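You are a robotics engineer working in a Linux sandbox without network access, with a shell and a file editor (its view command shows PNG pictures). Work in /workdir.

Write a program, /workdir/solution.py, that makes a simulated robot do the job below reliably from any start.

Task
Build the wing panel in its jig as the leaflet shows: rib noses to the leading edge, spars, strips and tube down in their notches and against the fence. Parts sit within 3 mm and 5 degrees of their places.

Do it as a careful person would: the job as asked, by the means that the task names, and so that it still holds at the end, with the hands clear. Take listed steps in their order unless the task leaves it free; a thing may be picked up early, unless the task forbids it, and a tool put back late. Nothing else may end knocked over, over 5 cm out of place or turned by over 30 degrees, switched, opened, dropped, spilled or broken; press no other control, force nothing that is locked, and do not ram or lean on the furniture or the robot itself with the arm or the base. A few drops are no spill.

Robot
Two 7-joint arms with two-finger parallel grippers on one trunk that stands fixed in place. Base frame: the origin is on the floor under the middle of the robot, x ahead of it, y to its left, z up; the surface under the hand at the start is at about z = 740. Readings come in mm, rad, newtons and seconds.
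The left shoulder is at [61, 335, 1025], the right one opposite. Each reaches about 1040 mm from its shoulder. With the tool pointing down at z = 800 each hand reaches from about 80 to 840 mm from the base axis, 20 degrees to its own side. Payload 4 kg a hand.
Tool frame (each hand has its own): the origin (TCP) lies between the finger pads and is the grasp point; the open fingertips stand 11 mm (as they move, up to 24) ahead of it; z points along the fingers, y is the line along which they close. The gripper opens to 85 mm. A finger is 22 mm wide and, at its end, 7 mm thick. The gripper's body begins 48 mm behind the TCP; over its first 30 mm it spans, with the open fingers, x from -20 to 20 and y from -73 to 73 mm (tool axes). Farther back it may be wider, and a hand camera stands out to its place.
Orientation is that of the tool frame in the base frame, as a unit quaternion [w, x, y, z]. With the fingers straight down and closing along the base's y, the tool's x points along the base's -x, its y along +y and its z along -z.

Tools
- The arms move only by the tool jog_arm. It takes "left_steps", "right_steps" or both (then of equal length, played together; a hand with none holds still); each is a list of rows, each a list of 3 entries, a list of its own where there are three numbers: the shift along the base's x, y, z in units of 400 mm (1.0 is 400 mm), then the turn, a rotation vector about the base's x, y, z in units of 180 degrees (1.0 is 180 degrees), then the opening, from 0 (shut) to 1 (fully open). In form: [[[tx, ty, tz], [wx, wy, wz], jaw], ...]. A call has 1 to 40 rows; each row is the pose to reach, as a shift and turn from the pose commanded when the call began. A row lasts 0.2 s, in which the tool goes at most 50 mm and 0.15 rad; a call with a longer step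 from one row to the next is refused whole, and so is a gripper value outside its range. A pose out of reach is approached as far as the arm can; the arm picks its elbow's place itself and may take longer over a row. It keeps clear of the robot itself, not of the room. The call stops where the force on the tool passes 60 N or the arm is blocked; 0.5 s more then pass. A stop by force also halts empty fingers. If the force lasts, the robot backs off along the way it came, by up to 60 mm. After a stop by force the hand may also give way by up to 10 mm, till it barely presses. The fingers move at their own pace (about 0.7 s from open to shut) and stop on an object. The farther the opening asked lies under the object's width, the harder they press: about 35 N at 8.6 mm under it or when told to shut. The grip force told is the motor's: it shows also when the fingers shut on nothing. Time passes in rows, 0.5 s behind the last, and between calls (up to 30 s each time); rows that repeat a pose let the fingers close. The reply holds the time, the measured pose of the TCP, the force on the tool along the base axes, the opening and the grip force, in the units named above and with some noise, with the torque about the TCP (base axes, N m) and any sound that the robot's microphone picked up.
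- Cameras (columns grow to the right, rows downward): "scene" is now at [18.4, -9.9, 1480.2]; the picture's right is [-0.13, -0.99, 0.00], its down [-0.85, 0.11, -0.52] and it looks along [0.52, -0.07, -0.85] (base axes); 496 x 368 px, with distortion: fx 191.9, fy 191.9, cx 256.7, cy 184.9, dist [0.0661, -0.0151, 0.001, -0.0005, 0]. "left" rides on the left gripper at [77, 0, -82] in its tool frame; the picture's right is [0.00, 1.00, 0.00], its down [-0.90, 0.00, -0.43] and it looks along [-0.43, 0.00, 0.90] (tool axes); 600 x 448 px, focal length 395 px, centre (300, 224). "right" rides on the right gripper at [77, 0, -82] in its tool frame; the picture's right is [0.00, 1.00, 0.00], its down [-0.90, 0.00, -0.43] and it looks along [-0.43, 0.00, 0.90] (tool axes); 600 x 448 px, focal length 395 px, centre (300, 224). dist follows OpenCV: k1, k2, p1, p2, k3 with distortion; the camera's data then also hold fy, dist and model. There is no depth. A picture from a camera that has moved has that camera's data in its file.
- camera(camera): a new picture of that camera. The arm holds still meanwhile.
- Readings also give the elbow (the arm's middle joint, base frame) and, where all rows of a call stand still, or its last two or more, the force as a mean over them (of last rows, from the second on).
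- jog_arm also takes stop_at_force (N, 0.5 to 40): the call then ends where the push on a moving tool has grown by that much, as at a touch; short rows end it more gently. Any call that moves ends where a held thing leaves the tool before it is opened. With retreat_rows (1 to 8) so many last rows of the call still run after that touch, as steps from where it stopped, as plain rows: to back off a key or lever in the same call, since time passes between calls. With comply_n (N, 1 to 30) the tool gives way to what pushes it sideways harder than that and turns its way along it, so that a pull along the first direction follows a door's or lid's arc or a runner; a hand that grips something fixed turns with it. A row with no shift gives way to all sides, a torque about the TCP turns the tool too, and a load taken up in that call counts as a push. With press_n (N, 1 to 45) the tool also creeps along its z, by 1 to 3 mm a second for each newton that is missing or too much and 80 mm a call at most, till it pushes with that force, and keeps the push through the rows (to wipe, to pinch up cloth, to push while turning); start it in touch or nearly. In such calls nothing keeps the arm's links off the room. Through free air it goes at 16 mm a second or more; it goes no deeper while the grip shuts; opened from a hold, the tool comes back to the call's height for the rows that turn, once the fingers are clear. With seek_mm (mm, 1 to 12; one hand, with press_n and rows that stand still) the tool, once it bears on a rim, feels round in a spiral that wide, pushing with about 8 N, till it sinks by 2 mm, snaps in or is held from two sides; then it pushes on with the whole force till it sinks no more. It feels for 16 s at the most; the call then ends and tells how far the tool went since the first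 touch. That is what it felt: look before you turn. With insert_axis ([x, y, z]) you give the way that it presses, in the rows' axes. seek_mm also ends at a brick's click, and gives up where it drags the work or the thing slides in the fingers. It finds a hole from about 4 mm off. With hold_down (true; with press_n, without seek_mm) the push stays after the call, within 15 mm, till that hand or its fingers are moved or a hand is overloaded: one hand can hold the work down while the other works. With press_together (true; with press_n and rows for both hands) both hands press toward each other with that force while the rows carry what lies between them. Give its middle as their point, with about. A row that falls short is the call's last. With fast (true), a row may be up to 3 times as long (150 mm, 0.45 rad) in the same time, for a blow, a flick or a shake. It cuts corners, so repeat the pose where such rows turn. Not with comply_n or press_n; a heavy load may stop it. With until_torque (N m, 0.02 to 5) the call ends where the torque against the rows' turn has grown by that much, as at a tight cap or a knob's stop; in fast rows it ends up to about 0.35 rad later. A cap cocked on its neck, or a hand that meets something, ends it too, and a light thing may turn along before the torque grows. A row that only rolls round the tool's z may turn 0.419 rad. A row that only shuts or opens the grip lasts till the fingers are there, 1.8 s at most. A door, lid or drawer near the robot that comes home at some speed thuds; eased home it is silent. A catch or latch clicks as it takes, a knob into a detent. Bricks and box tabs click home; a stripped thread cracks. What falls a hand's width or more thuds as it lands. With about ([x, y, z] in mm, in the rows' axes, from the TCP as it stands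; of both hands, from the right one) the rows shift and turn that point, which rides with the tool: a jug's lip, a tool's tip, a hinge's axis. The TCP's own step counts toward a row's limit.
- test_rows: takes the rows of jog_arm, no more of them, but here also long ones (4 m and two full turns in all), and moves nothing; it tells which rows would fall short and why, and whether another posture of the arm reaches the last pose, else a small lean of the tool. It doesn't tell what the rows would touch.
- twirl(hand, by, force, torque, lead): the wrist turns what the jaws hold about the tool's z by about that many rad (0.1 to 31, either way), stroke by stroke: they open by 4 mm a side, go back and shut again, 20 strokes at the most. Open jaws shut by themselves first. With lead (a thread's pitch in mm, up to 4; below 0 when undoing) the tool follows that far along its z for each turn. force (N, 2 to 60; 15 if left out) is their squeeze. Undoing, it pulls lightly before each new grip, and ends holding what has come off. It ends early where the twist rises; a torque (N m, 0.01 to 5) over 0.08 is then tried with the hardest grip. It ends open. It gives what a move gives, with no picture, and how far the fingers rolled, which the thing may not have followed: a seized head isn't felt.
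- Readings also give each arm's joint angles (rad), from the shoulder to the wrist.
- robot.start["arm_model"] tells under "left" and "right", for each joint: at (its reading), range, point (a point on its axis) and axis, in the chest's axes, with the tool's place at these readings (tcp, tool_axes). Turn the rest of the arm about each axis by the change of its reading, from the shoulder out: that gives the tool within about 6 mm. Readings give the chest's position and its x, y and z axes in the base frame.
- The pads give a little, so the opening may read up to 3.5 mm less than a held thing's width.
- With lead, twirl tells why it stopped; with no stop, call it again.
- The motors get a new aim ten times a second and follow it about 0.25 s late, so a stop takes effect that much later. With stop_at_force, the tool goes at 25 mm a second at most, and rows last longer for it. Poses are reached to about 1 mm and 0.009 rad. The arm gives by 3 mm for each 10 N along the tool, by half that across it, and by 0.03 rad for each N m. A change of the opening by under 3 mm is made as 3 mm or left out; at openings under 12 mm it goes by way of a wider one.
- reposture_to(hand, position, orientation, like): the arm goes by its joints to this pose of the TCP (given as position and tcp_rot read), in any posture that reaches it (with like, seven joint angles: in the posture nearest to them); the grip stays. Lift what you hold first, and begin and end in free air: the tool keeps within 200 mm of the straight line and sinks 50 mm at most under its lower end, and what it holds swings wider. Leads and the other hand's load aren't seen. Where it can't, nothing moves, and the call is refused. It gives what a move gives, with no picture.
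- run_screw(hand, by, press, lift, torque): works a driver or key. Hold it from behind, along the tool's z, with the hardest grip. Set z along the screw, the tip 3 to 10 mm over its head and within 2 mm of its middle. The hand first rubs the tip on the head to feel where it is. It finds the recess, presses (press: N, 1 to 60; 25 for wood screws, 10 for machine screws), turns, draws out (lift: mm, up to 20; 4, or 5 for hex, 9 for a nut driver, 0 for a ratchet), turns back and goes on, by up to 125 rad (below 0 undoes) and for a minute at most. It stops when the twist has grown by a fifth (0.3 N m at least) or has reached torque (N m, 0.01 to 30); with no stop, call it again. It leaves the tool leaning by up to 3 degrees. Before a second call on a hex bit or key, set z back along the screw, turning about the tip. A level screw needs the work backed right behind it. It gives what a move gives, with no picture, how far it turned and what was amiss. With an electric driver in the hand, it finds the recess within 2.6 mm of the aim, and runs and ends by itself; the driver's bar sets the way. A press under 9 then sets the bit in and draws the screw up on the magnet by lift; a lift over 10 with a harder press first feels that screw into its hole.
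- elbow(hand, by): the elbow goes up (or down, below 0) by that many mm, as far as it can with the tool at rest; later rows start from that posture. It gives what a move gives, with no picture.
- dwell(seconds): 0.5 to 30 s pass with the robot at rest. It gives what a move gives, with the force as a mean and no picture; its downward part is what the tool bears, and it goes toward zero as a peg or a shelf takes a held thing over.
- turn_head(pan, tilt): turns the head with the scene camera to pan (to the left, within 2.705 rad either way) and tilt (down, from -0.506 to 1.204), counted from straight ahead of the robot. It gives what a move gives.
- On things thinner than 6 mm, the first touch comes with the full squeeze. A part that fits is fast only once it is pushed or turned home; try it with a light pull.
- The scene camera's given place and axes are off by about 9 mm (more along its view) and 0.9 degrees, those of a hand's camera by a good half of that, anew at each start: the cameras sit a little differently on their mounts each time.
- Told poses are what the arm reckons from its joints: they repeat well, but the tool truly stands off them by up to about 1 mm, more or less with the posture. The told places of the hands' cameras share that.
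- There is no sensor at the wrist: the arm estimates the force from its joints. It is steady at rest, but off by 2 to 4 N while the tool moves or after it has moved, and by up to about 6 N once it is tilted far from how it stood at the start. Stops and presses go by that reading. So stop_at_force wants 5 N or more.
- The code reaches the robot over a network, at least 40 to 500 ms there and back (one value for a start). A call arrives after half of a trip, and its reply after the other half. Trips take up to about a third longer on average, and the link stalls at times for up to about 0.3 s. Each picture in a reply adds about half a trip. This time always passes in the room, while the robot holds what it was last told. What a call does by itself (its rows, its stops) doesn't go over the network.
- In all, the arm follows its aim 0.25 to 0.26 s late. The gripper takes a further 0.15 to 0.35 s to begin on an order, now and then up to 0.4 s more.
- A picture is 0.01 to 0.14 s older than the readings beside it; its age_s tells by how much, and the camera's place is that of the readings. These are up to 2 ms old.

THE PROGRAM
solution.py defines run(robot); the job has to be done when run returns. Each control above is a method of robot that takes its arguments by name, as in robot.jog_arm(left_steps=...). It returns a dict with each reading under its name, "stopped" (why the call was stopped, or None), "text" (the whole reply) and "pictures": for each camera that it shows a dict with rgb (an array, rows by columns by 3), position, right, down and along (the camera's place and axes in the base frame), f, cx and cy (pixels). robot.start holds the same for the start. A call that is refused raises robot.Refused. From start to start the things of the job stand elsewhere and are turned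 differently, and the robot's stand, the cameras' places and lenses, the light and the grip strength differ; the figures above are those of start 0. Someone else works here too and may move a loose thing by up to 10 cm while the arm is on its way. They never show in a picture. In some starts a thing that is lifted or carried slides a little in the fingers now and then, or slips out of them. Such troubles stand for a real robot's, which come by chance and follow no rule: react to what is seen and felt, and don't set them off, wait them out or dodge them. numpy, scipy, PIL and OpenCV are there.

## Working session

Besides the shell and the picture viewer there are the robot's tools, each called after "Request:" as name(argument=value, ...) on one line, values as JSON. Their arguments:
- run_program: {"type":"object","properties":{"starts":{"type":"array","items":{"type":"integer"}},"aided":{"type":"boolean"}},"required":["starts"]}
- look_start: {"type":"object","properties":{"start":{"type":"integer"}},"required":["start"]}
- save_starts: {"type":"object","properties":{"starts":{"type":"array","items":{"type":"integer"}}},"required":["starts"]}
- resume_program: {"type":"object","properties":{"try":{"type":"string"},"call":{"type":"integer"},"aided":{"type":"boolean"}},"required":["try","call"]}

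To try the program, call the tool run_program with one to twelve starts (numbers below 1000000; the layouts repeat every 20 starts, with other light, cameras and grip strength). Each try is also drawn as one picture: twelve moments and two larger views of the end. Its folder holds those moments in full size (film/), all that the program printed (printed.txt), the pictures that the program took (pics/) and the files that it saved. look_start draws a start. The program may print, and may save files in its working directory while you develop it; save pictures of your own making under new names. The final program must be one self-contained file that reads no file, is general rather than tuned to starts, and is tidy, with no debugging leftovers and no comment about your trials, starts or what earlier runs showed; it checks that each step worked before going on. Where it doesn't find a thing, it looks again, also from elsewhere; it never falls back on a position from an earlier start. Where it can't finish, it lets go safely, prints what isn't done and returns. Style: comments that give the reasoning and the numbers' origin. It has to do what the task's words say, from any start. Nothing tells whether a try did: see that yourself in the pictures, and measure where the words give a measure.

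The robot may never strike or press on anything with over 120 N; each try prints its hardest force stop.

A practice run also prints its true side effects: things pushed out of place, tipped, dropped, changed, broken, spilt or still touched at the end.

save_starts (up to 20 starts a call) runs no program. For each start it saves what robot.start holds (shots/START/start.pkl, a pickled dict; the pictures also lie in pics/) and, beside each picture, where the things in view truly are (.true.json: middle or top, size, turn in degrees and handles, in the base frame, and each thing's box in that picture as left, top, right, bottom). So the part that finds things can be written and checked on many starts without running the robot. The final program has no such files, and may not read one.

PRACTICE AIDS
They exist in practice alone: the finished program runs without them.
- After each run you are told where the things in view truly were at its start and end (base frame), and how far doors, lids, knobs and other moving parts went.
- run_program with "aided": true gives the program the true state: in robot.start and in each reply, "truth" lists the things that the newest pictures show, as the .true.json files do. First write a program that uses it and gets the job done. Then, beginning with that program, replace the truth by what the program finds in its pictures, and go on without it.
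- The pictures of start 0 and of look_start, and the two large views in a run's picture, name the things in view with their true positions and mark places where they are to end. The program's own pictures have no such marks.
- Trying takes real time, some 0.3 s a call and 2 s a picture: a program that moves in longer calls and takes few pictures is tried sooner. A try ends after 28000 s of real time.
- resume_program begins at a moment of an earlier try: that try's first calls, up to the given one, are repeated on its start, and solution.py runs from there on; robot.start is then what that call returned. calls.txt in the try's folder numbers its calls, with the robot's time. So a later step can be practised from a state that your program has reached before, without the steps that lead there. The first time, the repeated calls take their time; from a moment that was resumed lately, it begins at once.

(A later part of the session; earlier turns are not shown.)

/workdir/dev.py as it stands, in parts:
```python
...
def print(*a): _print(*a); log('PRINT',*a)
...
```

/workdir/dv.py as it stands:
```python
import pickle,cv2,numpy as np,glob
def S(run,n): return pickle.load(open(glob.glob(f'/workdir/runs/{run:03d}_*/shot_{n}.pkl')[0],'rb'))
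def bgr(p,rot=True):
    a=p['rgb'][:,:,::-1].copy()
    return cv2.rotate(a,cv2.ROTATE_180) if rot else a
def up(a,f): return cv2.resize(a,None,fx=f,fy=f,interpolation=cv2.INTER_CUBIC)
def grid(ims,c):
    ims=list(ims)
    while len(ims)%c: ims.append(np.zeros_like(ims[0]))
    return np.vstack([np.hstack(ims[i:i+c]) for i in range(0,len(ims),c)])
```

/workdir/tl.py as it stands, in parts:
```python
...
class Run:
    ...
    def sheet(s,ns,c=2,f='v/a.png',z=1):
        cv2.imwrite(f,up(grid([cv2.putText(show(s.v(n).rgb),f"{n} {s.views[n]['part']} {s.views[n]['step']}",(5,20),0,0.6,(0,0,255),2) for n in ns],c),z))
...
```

```bash
cd /workdir && cat src/c_solid.py src/d_find.py
```

```text
# ---------------------------------------------------------------------------------------------
# The parts' shapes, and how to fit them to a picture.
# ---------------------------------------------------------------------------------------------
class Solid:
    """An outline (x, z) drawn out along y to either side; frame sets it into the part's axes."""

    def __init__(self, outline, half, frame=Pose(), step=2.0):
        a = np.array(outline, float)
        if (a[:, 0] * np.roll(a[:, 1], -1) - a[:, 1] * np.roll(a[:, 0], -1)).sum() < 0:
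            a = a[::-1]
        self.outline, self.half, self.frame = a, half, frame
        corner = np.insert(a, 1, 0.0, axis=1)
        run = np.roll(corner, -1, 0) - corner
        length = np.linalg.norm(run, axis=1)
        run /= length[:, None]
        normal = np.c_[run[:, 2], run[:, 1], -run[:, 0]]
        y = np.array([0.0, 1.0, 0.0])

        def spread(span):
            count = max(1, int(span / step))
            return (np.arange(count) + 0.5) / count * span

        # Each row: a point on an edge, the edge's direction and the two faces that meet there.
        rows = []
        for i in range(len(a)):
            if length[i] > 2.5:
                rows += [(corner[i] + t * run[i] + side * half * y, run[i], normal[i], side * y)
                         for side in (-1, 1) for t in spread(length[i])]
            if normal[i] @ normal[i - 1] < 0.9:
                rows += [(corner[i] + (t - half) * y, y, normal[i], normal[i - 1])
                         for t in spread(2 * half)]
        rows = np.array(rows)
        self.points = frame(rows[:, 0])
        self.tangents, self.faces = rows[:, 1] @ frame.R.T, rows[:, 2:] @ frame.R.T
        self.corners = frame(np.r_[corner - half * y, corner + half * y])
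        self.box = self.corners.min(0), self.corners.max(0)
        self.long = int(np.argmax(self.box[1] - self.box[0]))       # the axis it is longest along

    def hides(self, eye, points):
        """Which points (in the part's axes) lie behind this solid, seen from the eye."""
        eye, points = self.frame.inv(eye), self.frame.inv(points)
        ray = eye - points
        ray[np.abs(ray) < 1e-9] = 1e-9
        # Cut each ray to the slab between the end faces, then meet it with the outline.
        ends = (np.array([-self.half, self.half]) - points[:, 1:2]) / ray[:, 1:2]
        enter, leave = np.maximum(ends.min(1), 0)[:, None], ends.max(1)[:, None]
        start, ray = points[:, None, ::2], ray[:, None, ::2]
        side = np.roll(self.outline, -1, 0) - self.outline

        def cross(a, b):
            return a[..., 0] * b[..., 1] - a[..., 1] * b[..., 0]

        slant = cross(ray, side)
        slant[np.abs(slant) < 1e-12] = 1e-12
        t, s = cross(self.outline - start, side) / slant, cross(self.outline - start, ray) / slant
        meets = (s >= 0) & (s < 1) & (t > enter)
        return (enter < leave)[:, 0] & ((meets & (t < leave)).any(1) | (meets.sum(1) % 2 == 1))

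    def edges(self, view, pose, others=()):
        """Points on the edges that the view shows, with their directions, in the part's axes."""
        eye = pose.inv(view.camera.p)
        sight = eye - self.points
        sight /= np.linalg.norm(sight, axis=1, keepdims=True)
        seen = (self.faces @ sight[..., None] > 0).any((1, 2))
        seen &= ~self.hides(eye, self.points + 0.05 * self.faces.sum(1))
        seen &= view.sees(pose(self.points), 1.5)
        for at, solid in others:
            seen[seen] = ~solid.hides(at.inv(view.camera.p), at.inv(pose(self.points[seen])))
        return self.points[seen], self.tangents[seen]


def rib_outline(notches):
    """The airfoil, with chamfered notches (middle, width, floor) in its top and one for the
    lower spar in its flat bottom."""
    xs = np.array([-75, -55, -33, -20, -7, 5, 12, 22, 33, 42, 50, 60, 68, 75.0])
    zs = np.array([9.5, 14.8, 20.3, 23.5, 25.5, 27, 27.5, 27.5, 27, 26, 24.7, 22, 18.5, 14.5])
    top = [(x, z) for x, z in zip(xs, zs) if all(abs(x - m) > w / 2 + 1.5 for m, w, _ in notches)]
    for middle, width, floor in notches:
        for side in (-1, 1):
            x = middle + side * width / 2
            top += [(x + side, np.interp(x + side, xs, zs)),
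                    (x + side * 1e-3, np.interp(x, xs, zs) - 1), (x, floor)]
    bottom = [(75, 0), (32.3, 0), (31.3, 1), (31.3, 8.2), (22.7, 8.2), (22.7, 1), (21.7, 0), (-75, 0)]
    return sorted(top) + bottom


def stick(outline, length=330.0):
    return Solid(outline, length / 2, step=3.0)


def block(low, high):
    (x0, y0, z0), (x1, y1, z1) = low, high
    return Solid([(x0, z0), (x1, z0), (x1, z1), (x0, z1)], abs(y1 - y0) / 2,
                 Pose((0, (y0 + y1) / 2, 0)), step=50.0)


def square(side):
    return [(-side / 2, 0), (side / 2, 0), (side / 2, side), (-side / 2, side)]


NOTCHES = [(27.0, 8.6, 19.7), (55.0, 6.6, 17.3), (-38.0, 6.6, 13.3)]
SOLIDS = {
    "balsa": Solid(rib_outline(NOTCHES), 1.5),
    "ply": Solid(rib_outline(NOTCHES + [(-1.0, 8.7, 13.0)]), 1.5),
    "spar": stick(square(8)),
    "strip": stick(square(6)),
    "tube": stick(square(8), 100.0),
    "leading": stick([(-6, 0), (2, 0), (6, 4), (6, 10), (2, 14), (-6, 14)]),
    "trailing": stick([(-12.5, 0), (12.5, 0), (12.5, 9), (-12.5, 3)]),
    "tip": Solid([(87.7, 0), (76.2, 21), (42, 31.4), (-14, 32.4), (-69, 25.5), (-97.5, 12.4), (-100.5, 0)],
                 6.0, Pose((0, 15, 6), turn("x", 90))),
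}


def contrast_profiles(view, points, tangents, reach):
    """How fast the colour changes across edges, in quarter pixels out to reach."""
    uv, across, values = view.profiles(points, tangents, reach + 3, view.tone)
    slope = gaussian_filter1d(values, 3.0, axis=1, order=1) * 4
    return uv, across, np.linalg.norm(slope, axis=2)[:, 12:-12]


def fit_solid(views, solid, pose, doubt, pivot=(0, 0, 0), others=()):
    """Fits a solid's edges to the views, starting from pose. doubt is how far that may be off:
    along the part's axes (mm) and about them at the pivot (degrees); 0 holds that freedom.
    Returns the pose and, for the edges along and across the part, the shares that were found."""
    doubt, pivot = np.array(doubt, float), Pose(pivot)
    free = np.flatnonzero(doubt)
    start = pose

    def moved(pose, d):
        full = np.zeros(6)
        full[free] = d
        return (pose @ pivot).nudged(full) @ pivot.inv

    def observe(pose, reach):
        """Contrast across each edge, and how many pixels each freedom moves that edge."""
        out = []
        for view in views:
            points, tangents = solid.edges(view, pose, others)
            uv, across, contrast = contrast_profiles(view, pose(points), tangents @ pose.R.T, reach)
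            rates = [((view.pixels(moved(pose, 0.01 * d)(points)) - uv) * across).sum(1) * 100
                     for d in np.eye(len(free))]
            out.append((contrast, np.array(rates).T, tangents))
        return [np.concatenate(column) for column in zip(*out)]

    # First search the whole doubt for the most contrast: sideways and turning, then lengthwise,
    # then in height and pitch.
    for group in 2 * [(1 - solid.long, 5), (solid.long,), (2, 4 - solid.long)]:
        which = np.flatnonzero(np.isin(free, group))
        if not len(which):
            continue
        span = doubt[free[which]]
        sway = np.abs(observe(pose, 1)[1][:, which]) * span
        if len(sway) < 12:
            return pose, np.zeros(2)
        rows = np.flatnonzero(sway.sum(1) > 0.3 * sway.sum(1).max())
        rows = rows[::max(1, len(rows) // 120)]
        reach = int(min(sway.sum(1).max(), 80)) + 3
        contrast, rates, _ = observe(pose, reach)
        gain = gaussian_filter1d(np.minimum(contrast[rows], 0.12), 2.0, axis=1)
        gain = np.pad(gain - gain.mean(1, keepdims=True), ((0, 0), (1, 1)))
        trials = np.stack(np.meshgrid(*[np.linspace(-1, 1, 2 * int(np.clip(n, 2, 60)) + 1)
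                                        for n in sway.max(0)]), -1).reshape(-1, len(which))
        at = np.rint(4 * ((trials * span) @ rates[rows][:, which].T + reach)).astype(int) + 1
        score = gain[np.arange(len(rows)), np.clip(at, 0, gain.shape[1] - 1)].mean(1)
        # Among equals the nearer one wins.
        d = np.zeros(len(free))
        d[which] = span * trials[np.argmax(score * (1 - 0.1 * (trials ** 2).mean(1)))]
        pose = moved(pose, d)
    # Then to a fraction of a pixel.
    for reach in (2.5, 1.5):
        contrast, rates, tangents = observe(pose, reach)
        if len(rates) < 12:
            return pose, np.zeros(2)
        offset, strength = peaks(contrast)
        weight = np.clip(strength / 0.05, 0, 1) * (strength > 0.015)
        drift = (start @ pivot).gap(pose @ pivot)[free]
        fit = least_squares(lambda d: np.r_[weight * (rates @ d - offset),
                                            0.4 * (drift + d) / doubt[free]],
                            np.zeros(len(free)), loss="cauchy", f_scale=0.4)
        pose = moved(pose, fit.x)
    found = (weight > 0) & (np.abs(rates @ fit.x - offset) < 0.8)
    along = np.abs(tangents[:, solid.long]) > 0.7
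    return pose, np.array([found[rows].mean() if rows.any() else 0.0 for rows in (along, ~along)])


# ---------------------------------------------------------------------------------------------
# Finding parts by colour and shape.
# ---------------------------------------------------------------------------------------------
# Colours as log(red/green), log(blue/green) and log(green), each with its spread, in a light in
# which the cutting mat looks like MAT. Brass mirrors the lamps, hence its wide spread.
MAT = np.array([0.325, 0.5, 0.447])
PALE = (0.08, -0.21, 0.0), (0.05, 0.06, 0.22)
COLOURS = {
    "balsa": ((0.165, -0.31, -0.5), (0.05, 0.06, 0.35)),
    "ply": ((0.31, -0.2, -1.27), (0.07, 0.15, 0.35)),
    "spar": ((0.19, -0.47, -0.17), (0.06, 0.08, 0.28)),
    "strip": ((0.0, 0.04, -0.97), (0.07, 0.09, 0.47)),
    "tube": ((0.1, -0.5, 0.0), (0.17, 0.8, 1.2)),
    "leading": PALE, "trailing": PALE, "tip": PALE,
}


def white_balance(rgb, earlier):
    """The gains that make the mat, the only green thing about, look like MAT; the earlier ones
    if the picture shows too little of it."""
    rgb = rgb[::4, ::4].reshape(-1, 3)
    green = (rgb[:, 1] > 1.25 * rgb[:, 0]) & (rgb[:, 1] > 0.95 * rgb[:, 2]) & (rgb[:, 1] > 40)
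    return MAT / np.percentile(rgb[green], 60, axis=0) if green.mean() > 0.05 else earlier


def likeness(view, rgb, kind):
    """How well colours from a view suit a kind of part, from 0 to 1."""
    red, green, blue = np.moveaxis(np.log(rgb * view.gains + 0.03), -1, 0)
    middle, spread = COLOURS[kind]
    off = (np.stack([red - green, blue - green, green], -1) - middle) / spread
    return np.minimum(1.5 * np.exp(-0.5 * (off ** 2).sum(-1)), 1).astype(np.float32)


def footprint(solid, cell):
    """The solid seen from above: its face, a band along its sides and a cap beyond its ends."""
    low, high = solid.box
    half = (np.maximum(-low, high)[:2] + 16) / cell
    xs, ys = (np.arange(-int(h), int(h) + 1) * cell for h in half)
    hull = cv2.convexHull(solid.corners[:, :2].astype(np.float32))
    depth = np.array([[cv2.pointPolygonTest(hull, (x, y), True) for x in xs] for y in ys])
    along = np.meshgrid(xs, ys)[solid.long]
    beyond = (along < low[solid.long]) | (along > high[solid.long])
    face = np.clip(depth / cell + 0.5, 0, 1)
    # Seen aslant, a tall part's side face widens it, so the band starts farther out.
    gap = 2 + 0.2 * high[2]
    sides = ~beyond & (depth < -gap) & (depth > -gap - 5)
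    across = np.abs(np.meshgrid(xs, ys)[1 - solid.long] - (low + high)[1 - solid.long] / 2)
    ends = beyond & (depth < -2.5) & (depth > -12) & (across < max(cell, min(high - low) / 2))
    return [(m / m.sum()).astype(np.float32) for m in (face, sides, ends)]


def spot(view, kind, middle, half, angles, count=3, cell=2.0):
    """Rough poses of parts of a kind beside the board, as (score, pose), best first. Their origin
    lies within half of the point middle, and level with it; angles are the turns to try."""
    solid = SOLIDS[kind]
    face, sides, ends = footprint(solid, cell)
    turns = np.radians(angles)
    size = np.array(face.shape[::-1]) * cell / 2
    margin = np.max(np.abs(np.outer(np.cos(turns), size))
                    + np.abs(np.outer(np.sin(turns), size[::-1])), 0)
    height = solid.box[1][2] * (0.6 if solid.box[1][2] > 20 else 0.9)
    image, mask = view.plan(Pose(middle).shifted((0, 0, height)), half + margin, cell)
    offsets = np.stack(np.meshgrid(*[(np.arange(n) - n // 2) * cell for n in mask.shape[::-1]],
                                   [0.0]), -1)[:, :, 0]
    points = offsets + middle
    mask &= ~((points[..., :2] > BOARD_BOX[0]) & (points[..., :2] < BOARD_BOX[1])).all(-1)
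    like = likeness(view, image, kind)
    # Bare mat under the face counts against it; places out of view count for nothing. Only its
    # two free ends tell the tube from a stretch of a longer stick.
    around = -0.6 * sides - (1.0 if kind == "tube" else 0.3) * ends
    score, angle = match([like - 0.25, like], mask, [face, around], angles, cell)
    score[(np.abs(offsets[..., :2]) > half).any(-1)] = -1
    found = []
    for _ in range(count):
        best = np.unravel_index(score.argmax(), score.shape)
        pose = level(*points[best], angle[best])
        found.append((float(score[best]), pose))
        score[(np.abs(pose.inv(points)[..., :2]) < np.maximum(size - 10, 8)).all(-1)] = -1
    return found
```

```bash
cd /workdir && cat src/e_arm.py src/f_parts.py
```

```text
# ---------------------------------------------------------------------------------------------
# The arms.
# ---------------------------------------------------------------------------------------------
class Arm:
    """One arm with its gripper and camera. It takes and gives poses in the jig's frame; each arm
    has its own idea of where that is, which cancels most of its errors."""

    def __init__(self, robot, side):
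        self.robot, self.side = robot, side
        self.sign = 1 if side == "left" else -1
        self.reply = robot.start
        self.jig = Pose()
        self.commanded = self.pose      # in the base frame; a call's rows count from it
        self.jaw = 85.0
        self.mount, self.gains = np.zeros(6), np.full(3, 1 / 230)
        chest = np.array(robot.start["chest position"])
        self.shoulder = chest + robot.start["arm_model"][side]["point"][1]

    @property
    def pose(self):
        w, x, y, z = self.reply[self.side + "_tcp_rot"]
        return self.jig.inv @ Pose(self.reply[self.side + "_position"],
                                   Rotation.from_quat((x, y, z, w)).as_matrix())

    @property
    def aim(self):
        return self.jig.inv @ self.commanded

    @property
    def home(self):
        """The waiting place: high in front of its own shoulder, out of the other arm's way."""
        return self.jig.inv @ Pose((430, 400 * self.sign, 1010), hand_axes(180))

    @property
    def width(self):
        return self.reply[self.side + "_width"]

    def twist(self, pose):
        """About where the last joint stands (degrees), and the heading at which it is at zero:
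        when the camera looks back at the shoulder, but for the 35 degrees that the elbow
        stands out to the side."""
        wrist = pose((0, 0, -WRIST)) - self.jig.inv(self.shoulder)
        middle = np.degrees(np.arctan2(wrist[1], wrist[0])) + 180 - 35 * self.sign
        return wrap(hand_angles(pose.R)[0] - middle), middle

    def angles(self, pose):
        """Yaw, lean and roll, the yaw unwound so that no turn passes the last joint's stop."""
        return np.r_[sum(self.twist(pose)), hand_angles(pose.R)[1:]]

    def reaches(self, pose):
        """The wrist is neither too far, nor folded up, nor at the trunk, and the last joint is
        off its stops."""
        wrist = self.jig(pose((0, 0, -WRIST)))
        return (290 < np.linalg.norm(wrist - self.shoulder) < REACH and np.hypot(*wrist[:2]) > 240
                and abs(self.twist(pose)[0]) < 150)

    def go(self, *waypoints, jaw=None, pace=45.0, rest=0, stop=None):
        """Straight lines through the waypoints at pace mm a row, then rest rows standing still.
        With stop (N) it halts at a touch. Returns why the robot stopped early, or None."""
        self.jaw = self.jaw if jaw is None else jaw
        path, last = [], self.aim
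        for goal in waypoints:
            a, b = self.angles(last), self.angles(goal)
            # A row may turn 0.15 rad (8.6 degrees) at the most.
            count = int(max(1, np.ceil(np.linalg.norm(goal.p - last.p) / pace),
                            np.ceil(np.abs(b - a).sum() / 8.0)))
            path += [self.jig @ Pose(last.p + (goal.p - last.p) * t, hand_axes(*(a + (b - a) * t)))
                     for t in np.arange(1, count + 1) / count]
            last = goal
        path += [path[-1]] * rest
        extra = {} if stop is None else {"stop_at_force": stop}
        for first in range(0, len(path), 40):
            start, chunk = self.commanded, path[first:first + 40]
            rows = [[((pose.p - start.p) / 400).tolist(),
                     (Rotation.from_matrix(pose.R @ start.R.T).as_rotvec() / np.pi).tolist(),
                     self.jaw / 85.0] for pose in chunk]
            self.reply = self.robot.jog_arm(**{self.side + "_steps": rows}, **extra)
            self.commanded, reached = chunk[-1], self.jig @ self.pose
            miss = reached.gap(self.commanded)
            if self.reply["stopped"] and stop is not None and len(waypoints) == 1:
                # After a touch the commanded pose stays on the line, as far as the tool got.
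                way = (path[-1].p - start.p) / max(np.linalg.norm(path[-1].p - start.p), 1e-6)
                self.commanded = Pose(start.p + way * ((reached.p - start.p) @ way), start.R)
            elif self.reply["stopped"] or max(np.linalg.norm(miss[:3]) / 8,
                                              np.linalg.norm(miss[3:]) / 2) > 1:
                self.commanded = reached
            else:
                continue
            return self.reply["stopped"] or "it fell short"
        return None

    def move(self, *waypoints, **how):
        """As go, through free air, where nothing should stop the arm."""
        stopped = self.go(*waypoints, **how)
        if stopped:
            raise Trouble(f"the {self.side} arm did not get there: {stopped}")

    def fly(self, goal, exact=True, **how):
        """To the goal by a way that stays above everything on the table."""
        if self.aim.p[2] < FLYING - 1:
            self.move(self.aim.shifted((0, 0, FLYING - self.aim.p[2])), pace=30)
        stopped = self.go(goal.shifted((0, 0, max(0.0, FLYING - goal.p[2]))), goal, **how)
        if stopped and (exact or self.reply["stopped"]):
            raise Trouble(f"the {self.side} arm did not get there: {stopped}")

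    def grip(self, opening):
        """Sets the fingers; a row that does nothing else lasts till they are there."""
        self.go(self.aim, jaw=opening, rest=2)

    def settle(self, goal, yaw_within=0.3, tries=6):
        """The arm leaves out steps under about 1 mm and 0.5 degrees, so it lands a little off, and
        differently each time that it comes from farther away. Come again till it is close."""
        self.move(goal, rest=1)
        for _ in range(tries):
            off = self.pose.p - goal.p
            spin = Rotation.from_matrix(self.pose.R @ goal.R.T).as_rotvec(degrees=True)
            if np.abs(off).max() < 0.65 and abs(spin[2]) < yaw_within and np.abs(spin).max() < 0.45:
                break
            # Half of the miss is taken for a lasting offset of the commanded pose.
            drift = Rotation.from_rotvec(spin / 2, degrees=True).as_matrix()
            self.commanded = self.jig @ Pose(self.aim.p + off / 2, drift @ self.aim.R)
            self.move(Pose(goal.p + (0, 0, 4), turn("z", 1.3) @ goal.R), goal)

    def unwind(self):
        """To the waiting place, elbow out and last joint in mid-range, whatever the posture was."""
        pose = self.jig @ self.home
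        x, y, z, w = Rotation.from_matrix(pose.R).as_quat()
        like = {"left": [-0.6, 0.4, -0.9, 1.7, 0.3, 1.3, 0.0],
                "right": [-0.7, 0.55, -1.2, 1.6, 0.55, 1.45, -0.3]}[self.side]
        self.reply = self.robot.reposture_to(hand=self.side, position=pose.p.tolist(),
                                             orientation=[w, x, y, z], like=like)
        self.commanded = self.jig @ self.pose

    def look(self):
        picture = self.robot.camera(camera=self.side)["pictures"][self.side]
        self.gains = white_balance(picture["rgb"], self.gains)
        return View(picture, self.jig, self.pose, self.width, self.mount, self.gains)

    def look_at(self, target, offset, yaw=180.0):
        """A picture of the target from about target + offset, the hand's heading about yaw. Out
        of reach, the hand turns about the line of sight and draws toward its waiting place."""
        distance = np.linalg.norm(offset)
        homeward = (self.home.p - target - offset) * (1, 1, 0)
        homeward *= distance / max(np.linalg.norm(homeward), 1.0)
        trials = [(step, spin) for step in np.arange(0, 1, 0.08) for spin in range(-90, 91, 15)]
        for step, spin in sorted(trials, key=lambda t: t[0] + abs(t[1]) / 150):
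            way = -(offset + step * homeward)
            way /= np.linalg.norm(way)
            x, y, z = turn("z", -yaw - spin) @ way
            # The middle of what the fingers leave free lies 14 degrees off the tool's axis.
            roll = np.arcsin(np.clip(y / 0.97, -1, 1))
            lean = np.arctan2(x, -z) - np.arctan2(0.243, 0.97 * np.cos(roll))
            axes = hand_axes(yaw + spin, np.degrees(lean), np.degrees(roll))
            pose = Pose(target - distance * way - axes @ CAMERA_AT, axes)
            if axes[2, 2] < -0.7 and pose.p[2] > FLYING and self.reaches(pose):
                # Pictures are a little older than the readings, so come to rest first.
                self.fly(pose, exact=False, jaw=85.0, rest=3)
                return self.look()
        raise Trouble(f"the {self.side} hand cannot get a view of that place")


# ---------------------------------------------------------------------------------------------
# The leaflet's steps.
# ---------------------------------------------------------------------------------------------
class Stock:
    """Where a kind of part is laid out: the hand on that side, the middle and half size of the
    area, the height above the table, and the turns in which the parts usually lie."""

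    def __init__(self, side, middle, half, rest, angles):
        self.side, self.half, self.angles = side, np.array(half, float), angles
        self.middle = np.array([*middle, rest - BOARD])


RACK = Stock("right", (-20, -380), (200, 200), 15.3, np.arange(-45, 46, 2))
RAILS = Stock("left", (0, 330), (190, 170), 12.3, np.arange(60, 121, 1))
STOCKS = {"ply": RACK, "balsa": RACK, "spar": RAILS, "strip": RAILS, "leading": RAILS,
          "trailing": RAILS,
          "tube": Stock("left", (-190, 60), (140, 330), 0, np.arange(0, 180, 3)),
          "tip": Stock("right", (-190, -160), (140, 330), 0, np.arange(0, 360, 3))}


class Part:
    """A part and how to handle it. place is its pose in the jig. The fingers may take it at any
    of the spots (x, y in its own axes), their tips coming down to toe above its underside.
    In the jig the tips have to stay above floor; if need be the part slides the rest."""

    def __init__(self, name, kind, place, spots, toe, floor=2.0):
        self.name, self.kind, self.place = name, kind, place
        self.spots, self.toe, self.floor = spots, toe, floor
        self.solid, self.stock = SOLIDS[kind], STOCKS[kind]
        self.stick = self.solid.long == 1
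        self.keyed = kind not in ("spar", "strip", "tube")          # has a front and a back
        self.width = np.ptp(self.solid.box, axis=0)[1 - self.solid.long]
        if kind == "tip":
            self.width = 27.5                                       # where it is gripped

    def doubt(self, along=0.0, across=0.0, up=0.0, pitch=0.0, yaw=0.0):
        """Freedoms for fit_solid, named as the part lies."""
        return (across, along, up, pitch, 0, yaw) if self.stick else (along, across, up, 0, pitch, yaw)

    def distance(self, a, b):
        """How far the corner that moves most lies apart in two poses."""
        return np.linalg.norm(a(self.solid.corners) - b(self.solid.corners), axis=1).max()


def leaflet():
    """The parts in the leaflet's order."""
    y = FENCE_Y - 165.0 - GAP
    bays = [(0, 20), (0, 60)]       # midway between two ribs, and near a stick's middle
    # The fence stands 5 mm from the first rib and the last rib 5 mm from the tip, too near for a
    # finger: it stays above them. The tip is held at its rear, where that rib is lowest. The
    # finger at the lower spar thickens upward and would meet the front comb.
    return ([Part("lower spar", "spar", level(27, y, BED), bays, 1.0, floor=14.5),
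             Part("rib 1", "ply", level(0, STATIONS[0], BED), [(13, 0)], 16.5, floor=FENCE_TOP + 1)]
            + [Part(f"rib {k + 1}", "ply" if k < 3 else "balsa", level(0, STATIONS[k], BED),
                    [(13, 0)], 14.0) for k in range(1, 9)]
            + [Part("leading edge", "leading", level(81.5, y, BED), bays, 2.5),
               Part("trailing edge", "trailing", level(-88, y, BED), bays, -4.0),
               Part("joiner tube", "tube", level(-1, y + 115, BED + 13), [(0, -16)], 1.2),
               Part("wing tip", "tip", level(0, -181.5, BED), [(-64, 1.2)], 3.5, floor=26.0),
               Part("top spar", "spar", level(27, y, BED + 19.7), bays, -3.0),
               Part("front strip", "strip", level(55, y, BED + 17.3), bays, -3.0),
               Part("rear strip", "strip", level(-38, y, BED + 13.3), bays, -3.0)])
```

```bash
cd /workdir && cat src/g_build.py
```

```text
# ---------------------------------------------------------------------------------------------
# The job.
# ---------------------------------------------------------------------------------------------
CARRY = 64.0        # a carried part's underside above the plan: 24 over the fence
HOVER = 50.0        # where it is measured: near the plan's lines, but clear of all if it has slid
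FIXTURES = [(Pose(), block(*box)) for box in JIG_BOXES[:3]]


class Builder:
    def __init__(self, robot):
        self.robot = robot
        self.arms = {side: Arm(robot, side) for side in ("left", "right")}
        self.placed = []
        # Each arm's errors change a little with its posture: the jig as last seen from close by.
        self.local = {side: Pose() for side in self.arms}

    def other(self, arm):
        return self.arms["left" if arm.side == "right" else "right"]

    def park(self, arm):
        if np.linalg.norm(arm.aim.p - arm.home.p) > 20:
            arm.fly(arm.home)

    # -- Getting ready --------------------------------------------------------------------------

    def find_jig(self):
        """The jig's rough pose in the base frame, from the head's camera."""
        for pan in (None, 0.0, 0.4, -0.4):
            if pan is not None:
                self.robot.turn_head(pan=pan, tilt=0.95)
            picture = self.robot.camera(camera="scene")["pictures"]["scene"]
            jig, score = spot_jig(View(picture), (550, 0, TABLE_GUESS + BOARD), (350, 550))
            if score > 0.6:
                return jig
        raise Trouble("the jig is not to be seen")

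    def calibrate(self, arm):
        """Finds the camera's true mount and the jig's true pose, from all round."""
        views = []
        for attempt in range(3):
            # Heading, and how far the camera stands along it and above the plan.
            for yaw, ahead, up in ((180, 50, 255), (-90, -125, 190), (180, -105, 195), (90, 80, 205)):
                yaw *= arm.sign
                target = np.array([-10.0, (60 - 50 * attempt) * arm.sign, 0])
                views.append(arm.look_at(target, turn("z", yaw) @ (ahead, 0, up), yaw))
            try:
                arm.mount, jig, misfit = calibrate(views)
            except Trouble:
                continue
            if misfit < 1.5:
                arm.jig = arm.jig @ jig
                return
        raise Trouble(f"the {arm.side} camera's pictures of the jig do not agree")

    def prepare(self):
        for arm in self.arms.values():
            arm.unwind()
        jig = self.find_jig()
        for arm in self.arms.values():
            arm.jig = jig
            self.calibrate(arm)
            self.park(arm)

    # -- Finding and taking a part --------------------------------------------------------------

    def sightings(self, arm, part):
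        """Rough poses that may be such a part, each with its picture; from one place after
        another, and at last in any turn."""
        stock = part.stock
        shifts = [(0, 0), (0, 130), (0, -130), (-110, 0), (110, 0)]
        for n, shift in enumerate(shifts):
            view = arm.look_at(stock.middle + (*shift, 0), np.array([-90.0, 0, 480]))
            angles = stock.angles if n < 3 else np.arange(0, 180 * (1 + (part.kind == "tip")), 1.5)
            # The trailing edge is as pale as the leading edge, and wide enough to contain it.
            rivals = [pose.p for score, pose in spot(view, "trailing", stock.middle, stock.half,
                                                     angles, 1) if score > 0.3
                      ] if part.kind == "leading" else []
            for score, pose in spot(view, part.kind, stock.middle, stock.half, angles):
                if score > 0.2 and all(abs(pose.inv(p)[0]) > 15 for p in rivals):
                    yield view, pose

    def examine(self, arm, part, wide, rough):
        """The exact pose, from a close look across the part, or None if it is no such part."""
        across = rough.yaw + (0 if part.stick else 90)
        yaw = min((across, across + 180),
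                  key=lambda yaw: abs(arm.twist(Pose(rough.p, hand_axes(yaw)))[0]))
        close = arm.look_at(rough((0, 0, 10)), turn("z", yaw) @ (-110, 0, 235), yaw)
        turns = (0, 180) if part.keyed and part.kind != "tip" else (0,)
        fits = [fit_solid([wide, close], part.solid, rough @ level(0, 0, 0, about),
                          part.doubt(along=16, across=6, yaw=3.5)) for about in turns]
        pose, found = max(fits, key=lambda fit: fit[1][0])
        return pose if found[0] > 0.5 and found[1] > 0.25 else None

    def locate(self, arm, part):
        for wide, rough in self.sightings(arm, part):
            pose = self.examine(arm, part, wide, rough)
            if pose is not None:
                return pose
        raise Trouble("it is not to be found")

    def choose_grip(self, arm, part, pose):
        """The part's pose (a part without front and back may count either way round), the spot,
        and the tool's pose in the part's frame: as upright as the arm's reach allows."""
        heading = 90 if part.stick else 180
        options = [(abs(lean) + 12 * n + 20 * (hand > 0), lean, spot_, about, hand)
                   for n, spot_ in enumerate(part.spots) for lean in range(-44, 31, 2)
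                   for about in ((0,) if part.keyed else (0, 180)) for hand in (0, 180)]
        toe = max(part.toe, 1.2 - BOARD - pose.p[2])
        for _, lean, spot_, about, hand in sorted(options):
            axes = hand_axes(heading + hand, lean)
            # The pad's middle, 9 mm behind its tip, is at the spot and its lowest corner at toe.
            rise = 11 * abs(axes[2, 0]) - 9 * axes[2, 2]
            grip = Pose(np.array([*spot_, toe + rise]) - (FINGERTIP - 9) * axes[:, 2], axes)
            turned = pose @ level(0, 0, 0, about)
            if all(arm.reaches(at.shifted((0, 0, up - at.p[2])) @ grip)
                   for at in (turned, part.place) for up in (at.p[2], CARRY)):
                return turned, Pose((*spot_, toe + rise)), grip
        raise Trouble("it lies out of reach")

    def pick(self, arm, part, pose):
        """Takes the part up. Returns its pose in the tool's frame and the point it is held at."""
        pose, point, grip = self.choose_grip(arm, part, pose)
        above = (pose @ grip).shifted((0, 0, 32))
        arm.fly(above, jaw=part.width + (14 if part.kind == "tip" else 9))
        arm.settle(above)
        # A last look, as someone may have moved it since.
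        pose, found = fit_solid([arm.look()], part.solid, pose,
                                part.doubt(along=0 if part.stick else 2, across=2.5, yaw=1), point.p)
        if found[0] < 0.5:
            raise Trouble("it no longer lies where it was")
        goal = pose @ grip
        arm.go(goal.shifted((0, 0, 32)))
        if arm.go(goal, pace=5, stop=10) and arm.pose.p[2] > goal.p[2] + 2:
            raise Trouble("the fingers met something on the way down")
        arm.grip(0)
        if abs(arm.width - part.width) > min(3.5, part.width / 2):
            raise Trouble(f"the fingers shut to {arm.width:.1f} mm")
        # The pads have centred the part and turned it parallel to themselves.
        held = arm.pose.inv @ pose @ point
        across = held.R[:, 1 - part.solid.long]
        square_up = Rotation.from_rotvec(np.cross(across, (0, np.sign(across[1]), 0))).as_matrix()
        held = Pose(held.p * (1, 0, 1), square_up @ held.R) @ point.inv
        arm.move(arm.aim.shifted((0, 0, 15)), pace=5)
        arm.move(arm.aim.shifted((0, 0, CARRY - (arm.aim @ held).p[2])))
        return held, point.p

    # -- Putting it in --------------------------------------------------------------------------

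    def obstacles(self):
        return FIXTURES + [(part.place, part.solid) for part in self.placed]

    def side_view(self, arm, part, height):
        """A picture of the part's place from aslant, on the side of the given arm."""
        # A hand that points far along its forearm cannot turn freely, so aim short of the part.
        short, offset, yaw = (((-70, -40), (-160, -110, 270), 0) if part.stick else
                              ((0, 100 * arm.sign), (-40, 100 * arm.sign, 230), 180))
        return arm.look_at(np.r_[part.place.p[:2] + short, height], np.array(offset, float), yaw)

    def fingers(self, arm):
        return [(self.local[arm.side].inv @ arm.pose, block(*box)) for box in finger_boxes(arm.width)]

    def feel_fence(self, arm, part, held):
        """Touches the fence with the stick's end, behind the ribs, and corrects held by that."""
        def at(y, z):
            return self.local[arm.side] @ level(-90, part.place.p[1] + y, z) @ held.inv

        arm.move(Pose((at(-9, CARRY).p[0], *arm.aim.p[1:]), arm.aim.R), at(-9, CARRY), pace=30)
        arm.settle(at(-9, HOVER))
        arm.move(at(-9, 28), pace=5, stop=8)
        if not arm.go(at(9, 28), pace=0.6, stop=5):
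            raise Trouble("its end did not meet the fence")
        touch = (part.place.inv @ self.local[arm.side].inv @ arm.pose @ held).p[1]
        held = held @ Pose((0, GAP - touch, 0))
        arm.move(at(-3, 28), at(-3, HOVER), pace=12)
        return held

    def measure(self, arm, part, held, point):
        """With the part hovering over its place, finds how it sits in the fingers and where the
        jig is. The hand's own camera looks along the part and cannot tell whether it has slid
        down or tipped, so the other hand looks from the side."""
        local, helper = self.local[arm.side], self.other(arm)
        arm.settle(local @ level(*part.place.p[:2], HOVER) @ held.inv, 0.15)
        side = self.side_view(helper, part, HOVER + 8)
        own = arm.look()
        covers = [(pose, solid.box) for pose, solid in self.obstacles()[len(FIXTURES):]]
        jig, share = fit_jig(own, local, covers + [(arm.pose @ held, part.solid.box)])
        if share > 0.5:
            under = part.place.p * (1, 1, 0)
            local = self.local[arm.side] = level(*jig(under), jig.yaw) @ Pose(-under)
        pose, found = fit_solid([side], part.solid, local.inv @ arm.pose @ held,
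                                part.doubt(along=0 if part.stick else 4, up=9, pitch=5), point,
                                self.obstacles() + self.fingers(arm))
        pose = local @ pose if found[0] > 0.5 else arm.pose @ held
        pose, found = fit_solid([own], part.solid, pose,
                                part.doubt(along=0 if part.stick else 3, across=2.5, yaw=1), point)
        return arm.pose.inv @ pose

    def lower(self, arm, part, held):
        """Lowers the part into its place. Returns how far above its goal it stopped."""
        local = self.local[arm.side]
        x, y, seat = part.place.p

        def at(z, aside=0.0):
            return local @ level(x + aside, y, z) @ held.inv

        tips = held.inv([(-11, 0, FINGERTIP), (11, 0, FINGERTIP)])[:, 2].min()
        goal = max(seat, part.floor - tips)
        # The two edges pass the ribs' ends a little outboard, or they would tip the ribs out.
        aside = 1.6 * np.sign(x) if part.kind in ("leading", "trailing") else 0.0
        arm.settle(at(44, aside), 0.12 if part.stick or part.kind == "tip" else 0.25)
        stopped = None
        if aside:
            stopped = arm.go(at(17, aside), pace=3, stop=8)
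            if not stopped:
                arm.move(at(16.5, aside / 8))
        if not stopped:
            arm.go(at(goal - (1.5 if goal == seat else 0)), pace=2.5, stop=8)
        return (local.inv @ arm.pose @ held).p[2] - goal

    def release(self, arm, part):
        arm.grip(part.width + 5)
        arm.move(arm.aim.shifted((0, 0, 16)), pace=4)

    def seated(self, part):
        """Looks whether the part lies in its place; returns its pose, or None."""
        arm = self.arms["right"]
        self.park(self.other(arm))
        view = self.side_view(arm, part, part.place.p[2] + 8)
        pose, found = fit_solid([view], part.solid, part.place,
                                part.doubt(along=4, up=9, pitch=3), others=self.obstacles())
        return pose, found

    def install(self, part):
        arm = self.arms[part.stock.side]
        self.park(self.other(arm))
        held, point = self.pick(arm, part, self.locate(arm, part))
        if part.stick:
            held = self.feel_fence(arm, part, held)
        else:
            arm.move(level(*part.place.p[:2], CARRY) @ held.inv, pace=30)
        for _ in range(3):
            held = self.measure(arm, part, held, point)
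            if self.lower(arm, part, held) < 4:
                break
            arm.move(arm.aim.shifted((0, 0, HOVER - (arm.aim @ held).p[2])), pace=5)
        self.release(arm, part)
        self.seated(part)

    def build(self):
        self.prepare()
        for part in leaflet():
            self.install(part)
            self.placed.append(part)
        for arm in self.arms.values():
            self.park(arm)


def run(robot):
    Builder(robot).build()
```

```bash
cd /workdir && cat dev.py tl.py t19.py
```

```text
# ---- development logging (not part of the final program) ----
import pickle, traceback, time
np.set_printoptions(precision=2,suppress=True,linewidth=200)
_f=open('log.txt','w'); _D={'views':[],'fits':[]}; _S={'part':None,'step':'','t':0,'truth':None,'b':None}
def log(*a): _f.write(' '.join(map(str,a))+'\n'); _f.flush()
_print=print
def print(*a): _print(*a); log('PRINT',*a)
_KIND={'plywood rib':'ply','balsa rib':'balsa','trailing edge':'trailing','leading edge':'leading','carbon strip':'strip','spruce spar':'spar','brass joiner tube':'tube','wing tip':'tip'}
class _Robot:
    def __init__(s,r): s._r=r; s.start=r.start; s.Refused=r.Refused; s.n=0
    def __getattr__(s,k):
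        def call(**kw):
            rep=getattr(s._r,k)(**kw); s.n+=1
            _S['t']=rep.get('time',_S['t']); T=rep.get('truth'); T=T['things'] if isinstance(T,dict) else T
            if T is not None: _S['truth']=T
            if k=='camera': _S['pic']=rep['pictures'][kw['camera']]
            if rep.get('stopped'): log('    STOP',s.n,_S['step'],str(rep['stopped']).split('): ')[-1][:40])
            for line in rep.get('text','').split('\n'):
                if 'sound' in line.lower() or 'thud' in line.lower(): log('    SOUND',s.n,line[:100])
            return rep
        return call
def _near(arm,kind,P):
    if not _S['truth']: return ''
    S=SOLIDS[kind]; W=arm.jig@P; c=W((S.box[0]+S.box[1])/2)
    t=min([t for t in _S['truth'] if _KIND.get(t['name'])==kind],key=lambda t:np.linalg.norm(t['centre']-c),default=None)
    return '' if t is None else f"T{np.round((t['centre']-c)@W.R,1)} y{wrap(t['yaw']+90-W.yaw):.0f} t{t['tilt']}"
_look=Arm.look
def look(arm):
    v=_look(arm); p=dict(_S['pic']); p['rgb']=cv2.imencode('.png',np.asarray(p['rgb']))[1]; v.n=len(_D['views']); v.arm=arm
    j7=np.degrees(arm.reply[arm.side+'_joint angles'][6]); miss=np.abs(arm.pose.gap(arm.aim)).max()
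    if abs(j7)>160 or miss>2 or abs(j7+arm.twist(arm.pose)[0])>40: log('   j7',round(j7),round(arm.twist(arm.pose)[0]),hand_angles(arm.pose.R),miss)
    _D['views'].append(dict(part=_S['part'],step=_S['step'],side=arm.side,pic=p,jig=(arm.jig.p,arm.jig.R),tool=(arm.pose.p,arm.pose.R),width=arm.width,mount=arm.mount,gains=arm.gains,truth=_S['truth'],q=arm.reply[arm.side+'_joint angles'],elbow=arm.reply[arm.side+'_elbow'],twist=arm.twist(arm.pose)[0]))
    return v
Arm.look=look
_fit=fit_solid
def fit_solid(views,solid,pose,doubt,pivot=(0,0,0),others=(),**kw):
    out=_fit(views,solid,pose,doubt,pivot,others,**kw); P,sh=out[:2]; kind=[k for k in SOLIDS if SOLIDS[k] is solid][0]
    _D['fits'].append(dict(part=_S['part'],step=_S['step'],views=[v.n for v in views],kind=kind,start=(pose.p,pose.R),doubt=doubt,pivot=pivot,pose=(P.p,P.R),share=sh,others=[(a.p,a.R,s.outline,s.half,s.frame.p,s.frame.R) for a,s in others]))
    log('   fit',_S['step'],[v.n for v in views],(pose@Pose(pivot)).gap(P@Pose(pivot)),sh,_near(views[-1].arm,kind,P))
    return out
_fj=fit_jig
def fit_jig(view,jig,covers=(),**kw):
    J,s=_fj(view,jig,covers,**kw)
    if covers: log('   jig',Pose().gap(J),round(s,2))
    return J,s
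_cal=calibrate
def calibrate(views):
    m,j,e=_cal(views); log('cal',m,j.p,round(j.yaw,2),round(e,2)); return m,j,e
_spot=spot
def spot(view,kind,*a,**kw):
    F=_spot(view,kind,*a,**kw); log('   spot',view.n,kind,[(round(s,2),*np.round([*P.p[:2],P.yaw]).astype(int).tolist()) for s,P in F]); return F
def _wrap(name):
    f=getattr(Builder,name)
    def g(b,*a,**kw):
        old=_S['step']; _S['step']=name
        if name=='install': _S['part']=a[0].name; log(f"{_S['t']:.0f}s call {b.robot.n}",a[0].name)
        try: r=f(b,*a,**kw)
        except Trouble as e: log('   TROUBLE',name,e); raise
        finally: _S['step']=old
        if name=='choose_grip': log('   grip',hand_angles(r[2].R),r[1].p)
        if name=='feel_fence': log('   fence',a[2].gap(r)[1].round(2))
        if name=='lower':
            arm,part,held=a[:3]; P=b.local[arm.side].inv@arm.pose@held
            log('   lower',round(r,2),part.place.gap(P),arm.reply[arm.side+'_contact_force'],arm.width)
            if DOWN_VIEW:
                _S['step']='down'; fit_solid([b.other(arm).look()],part.solid,P,part.doubt(along=4,up=9,pitch=3),others=b.obstacles()+b.fingers(arm)); _S['step']=old
        return r
    setattr(Builder,name,g)
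DOWN_VIEW=True
for _n in [n for n in vars(Builder) if n[0]!='_' and n not in('other','park','obstacles','fingers','side_view','sightings','build')]: _wrap(_n)
_run=run
def run(robot):
    try: _run(_Robot(robot))
    except Exception: log('CRASH',[l.strip()[-40:] for l in traceback.format_exc().split('\n') if 'File' in l and ', in g' not in l][-4:],traceback.format_exc().split('\n')[-2]); _print(traceback.format_exc()[-80:])
    finally:
        log('end',_S['t']); pickle.dump(_D,open('data.pkl','wb'))
import pickle,time,glob
exec(''.join(open(f).read() for f in sorted(glob.glob('/workdir/src/[a-y]_*.py'))))
np.set_printoptions(precision=2,suppress=True,linewidth=170)
from dv import up,grid
def show(im): return np.clip(im[:,:,::-1],0,255).astype(np.uint8).copy()
KIND={'plywood rib':'ply','balsa rib':'balsa','trailing edge':'trailing','leading edge':'leading','carbon strip':'strip','spruce spar':'spar','brass joiner tube':'tube','wing tip':'tip'}
PARTS={p.name:p for p in leaflet()}
def things(T): return T['things'] if isinstance(T,dict) else T
def tpose(t): return level(*t['centre'][:2],t['foot_top_z'][0],t['yaw']+90)
def draw(v,solid,pose,z=1,im=None,col=(0,0,255),others=()):
    im=up(show(v.rgb),z) if im is None else im
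    p,t=solid.edges(v,pose,others)
    for q in v.pixels(pose(p)): cv2.circle(im,tuple(np.rint(((q+0.5)*z-0.5)*16).astype(int).tolist()),10,col,-1,cv2.LINE_AA,4)
    return im
class Run:
    def __init__(s,name):
        s.name=name; d=pickle.load(open(f'/workdir/runs/{name}/data.pkl','rb')); s.views=d['views']; s.fits=d['fits']; s.c={}
    def v(s,n):
        if n not in s.c:
            r=s.views[n]; p=dict(r['pic']); p['rgb']=cv2.imdecode(p['rgb'],1)
            if len(s.c)>30: s.c.clear()
            s.c[n]=View(p,Pose(*r['jig']),Pose(*r['tool']),r['width'],r['mount'],r['gains'])
        return s.c[n]
    def truth(s,n,kind):
        r=s.views[n]; return [Pose(*r['jig']).inv@tpose(t) for t in r['truth'] or [] if KIND.get(t['name'])==kind]
    def sheet(s,ns,c=2,f='v/a.png',z=1):
        cv2.imwrite(f,up(grid([cv2.putText(show(s.v(n).rgb),f"{n} {s.views[n]['part']} {s.views[n]['step']}",(5,20),0,0.6,(0,0,255),2) for n in ns],c),z))
def others(f): return [(Pose(p,R),Solid(o,h,Pose(fp,fR),50)) for p,R,o,h,fp,fR in f['others']]
def runs(pat): return [Run(f.split('/')[-2]) for f in sorted(glob.glob(f'/workdir/runs/{pat}/data.pkl'))]
from tl import *
def ev(v,solid,pose,others=()):
    p,t=solid.edges(v,pose,others)
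    uv,ac,c=contrast_profiles(v,pose(p),t@pose.R.T,3)
    mid=c[:,10:15].max(1); side=np.minimum(c[:,:5].mean(1),c[:,-5:].mean(1))
    along=np.abs(t[:,solid.long])>0.7
    off,st=peaks(c[:,6:-6]); 
    return np.array([np.minimum(mid,0.08).mean()/0.08, ((st>0.015)&(np.abs(off)<0.8)).mean(), ((st>0.006)&(np.abs(off)<0.6)).mean(), (np.clip(st/0.04,0,1)*np.exp(-off**2/0.5)).mean()])
for r in runs('01[45]_*'):
    F=[f for f in r.fits if f['step']=='examine' and f['kind'] in('ply','balsa','leading','trailing')]
    rows={}
    for a,b in zip(F[::2],F[1::2]):
        T=r.truth(a['views'][1],a['kind'])
        A,B=Pose(*a['pose']),Pose(*b['pose'])
        if not T: continue
        T=min(T,key=lambda T:np.linalg.norm(T.p-A.p))
        if np.linalg.norm(T.p-A.p)>4: continue
        S=SOLIDS[a['kind']]; v=r.v(a['views'][1])
        rows.setdefault(a['kind'],[]).append(np.r_[a['share'][0],b['share'][0],np.c_[ev(v,S,A),ev(v,S,B)].ravel()])
    for k,x in rows.items():
        x=np.array(x); print(r.name,k[:4],len(x),'right min',x[:,::2].min(0),'wrong max',x[:,1::2].max(0),'ratio min',(x[:,::2]/x[:,1::2]).min(0))
r=Run('015_start26')
f=[f for f in r.fits if f['views']==[81,82]]
ims=[draw(r.v(82),SOLIDS['balsa'],Pose(*g['pose']),2)[130:430,300:900] for g in f]
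f=[f for f in r.fits if f['views']==[56,57]]
ims+=[draw(r.v(57),SOLIDS['balsa'],Pose(*g['pose']),2)[130:430,300:900] for g in f]
cv2.imwrite('v/a.png',grid(ims,2))
```

```bash
cd /workdir && ls runs/ | tail -20 && ls runs/015_start24 runs/015_start24/film && grep -n -A22 "wing tip" runs/015_start24/log.txt | cut -c1-170; nproc; free -g
```

```text
007_start6
008_start14
008_start15
008_start6
009_start0
010_start0
011_start0
012_start0
013_start15
013_start18
013_start2
013_start21
013_start4
013_start6
014_start4
014_start6
015_start22
015_start24
015_start26
015_start35
runs/015_start24:
calls.txt
data.pkl
film
film.png
log.txt
pics
printed.txt
solution.py

runs/015_start24/film:
00_0s.png
01_40s.png
02_95s.png
03_141s.png
04_213s.png
05_298s.png
06_371s.png
07_520s.png
08_719s.png
09_895s.png
10_1049s.png
11_1175s.png
207:886s call 413 wing tip
208-   spot 99 tip [(0.58, -192, -70, -87), (0.02, -164, -150, -60), (0.02, -216, -54, 117)]
209-   fit examine [99, 100] [-0.11  0.41  0.    0.    0.    0.08] [0.92 0.74] 
210-   grip [-0. -0.  0.] [-64.    1.2  12.5]
211-   fit pick [101] [ 0.92 -0.14  0.    0.    0.    0.01] [1.   0.46] 
212-   j7 -34 77 [179.96 -25.25  23.89] 0.44913522372342385
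213-   jig [-0.15 -0.03  0.37  0.05 -0.01 -0.  ] 1.0
214-   fit measure [102] [-0.68  0.    1.28 -0.    0.46  0.  ] [0.85 1.  ] 
215-   fit measure [103] [0.45 0.36 0.   0.   0.   1.26] [0.73 0.67] 
216-   lower 0.08 [ 0.09  0.54 14.22 -0.11  0.13  0.02] [1.9, 2.1, 1.6] 26.7
217-   j7 -34 77 [179.96 -25.25  23.89] 0.44913522372342385
218-   fit down [104] [-1.43  0.    2.    0.   -1.83 -0.  ] [0.95 0.54] 
219-   fit seated [105] [ 0.9   0.   -0.11  0.   -0.3   0.  ] [0.98 0.62] 
220-952s call 443 top spar
221-   spot 106 spar [(0.51, -50, 270, 91), (0.12, 122, 274, 93), (0.08, 146, 264, 86)]
222-   j7 64 -38 [91.06 11.03  0.05] 0.5081540369993149
223-   fit examine [106, 107] [-1.52  1.05  0.    0.    0.    0.13] [0.96 0.81] T[ 0.2  0.8 -1. ] y-0 t0
224-   grip [90. -0.  0.] [ 0. 20.  6.]
225-   fit pick [108] [ 1.24 -0.    0.    0.    0.   -0.01] [1. 0.] T[-1.   0.8 -1. ] y-0 t0
226-    STOP 461 feel_fence the force on the tool changed by as much
227-   fence 0.52
228-   j7 45 -22 [90.09  0.08 -0.08] 0.48918823865713534
229-   jig [ 0.02 -1.11 -0.2  -0.1  -0.06 -0.01] 1.0
2
               total        used        free      shared  buff/cache   available
Mem:               3           0           3           0           0           3
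Swap:              0           0           0
```

View /workdir/runs/015_start24/film.png

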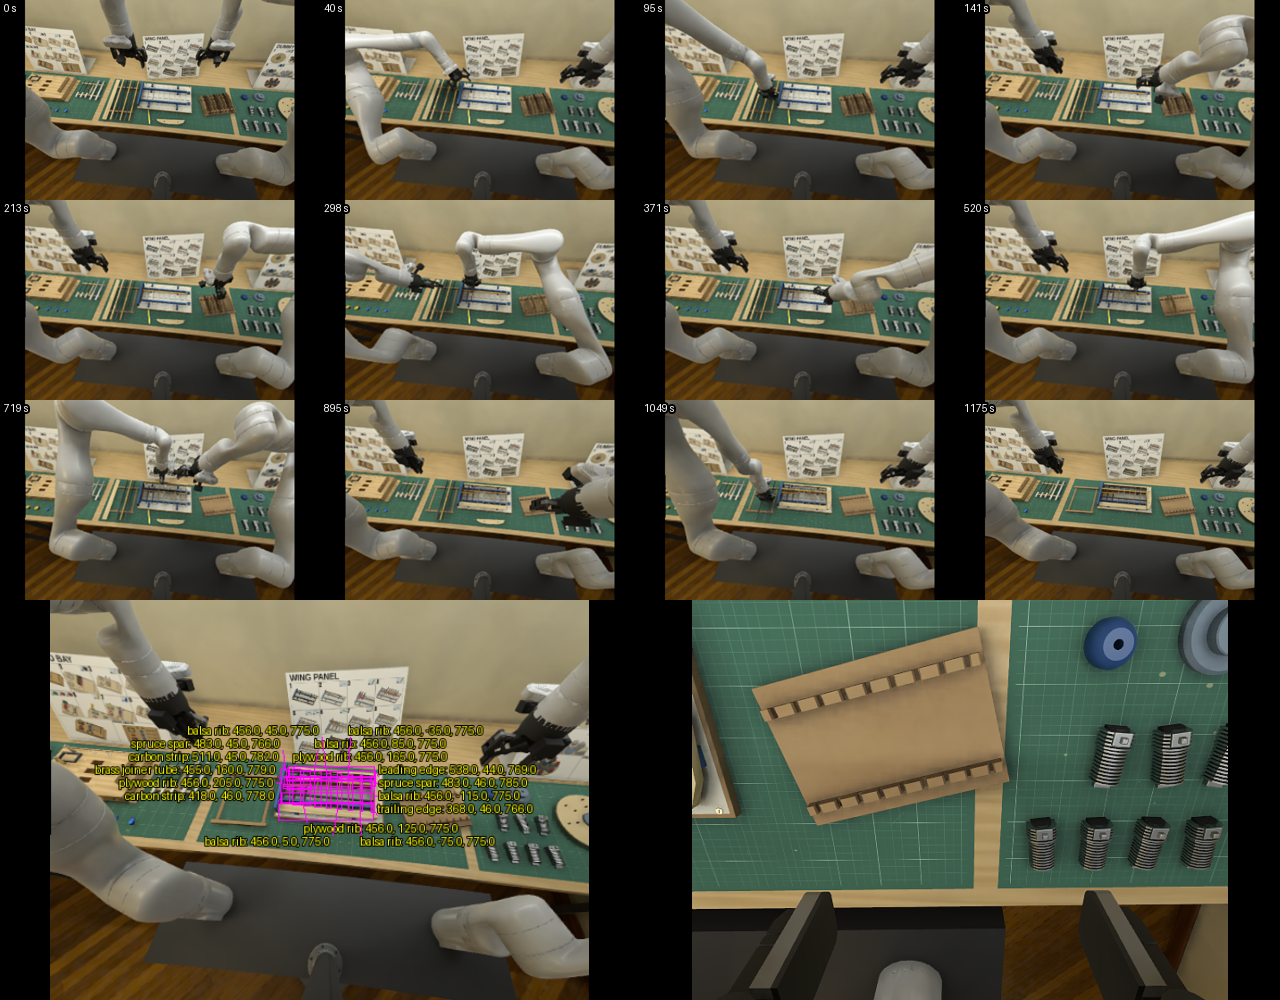

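```bash
cd /workdir && cat > t20.py <<'E'
from tl import *
r=Run('015_start24')
print(len(r.views))
r.sheet([102,105,len(r.views)-1,len(r.views)-2],2)
E
python3 t20.py; cat runs/015_start24/printed.txt | head -20; df -h /workdir | tail -1; du -sh runs
```

```text
127
/dev/vda        252G  2.9G   79G   4% /
1.4G	runs
```

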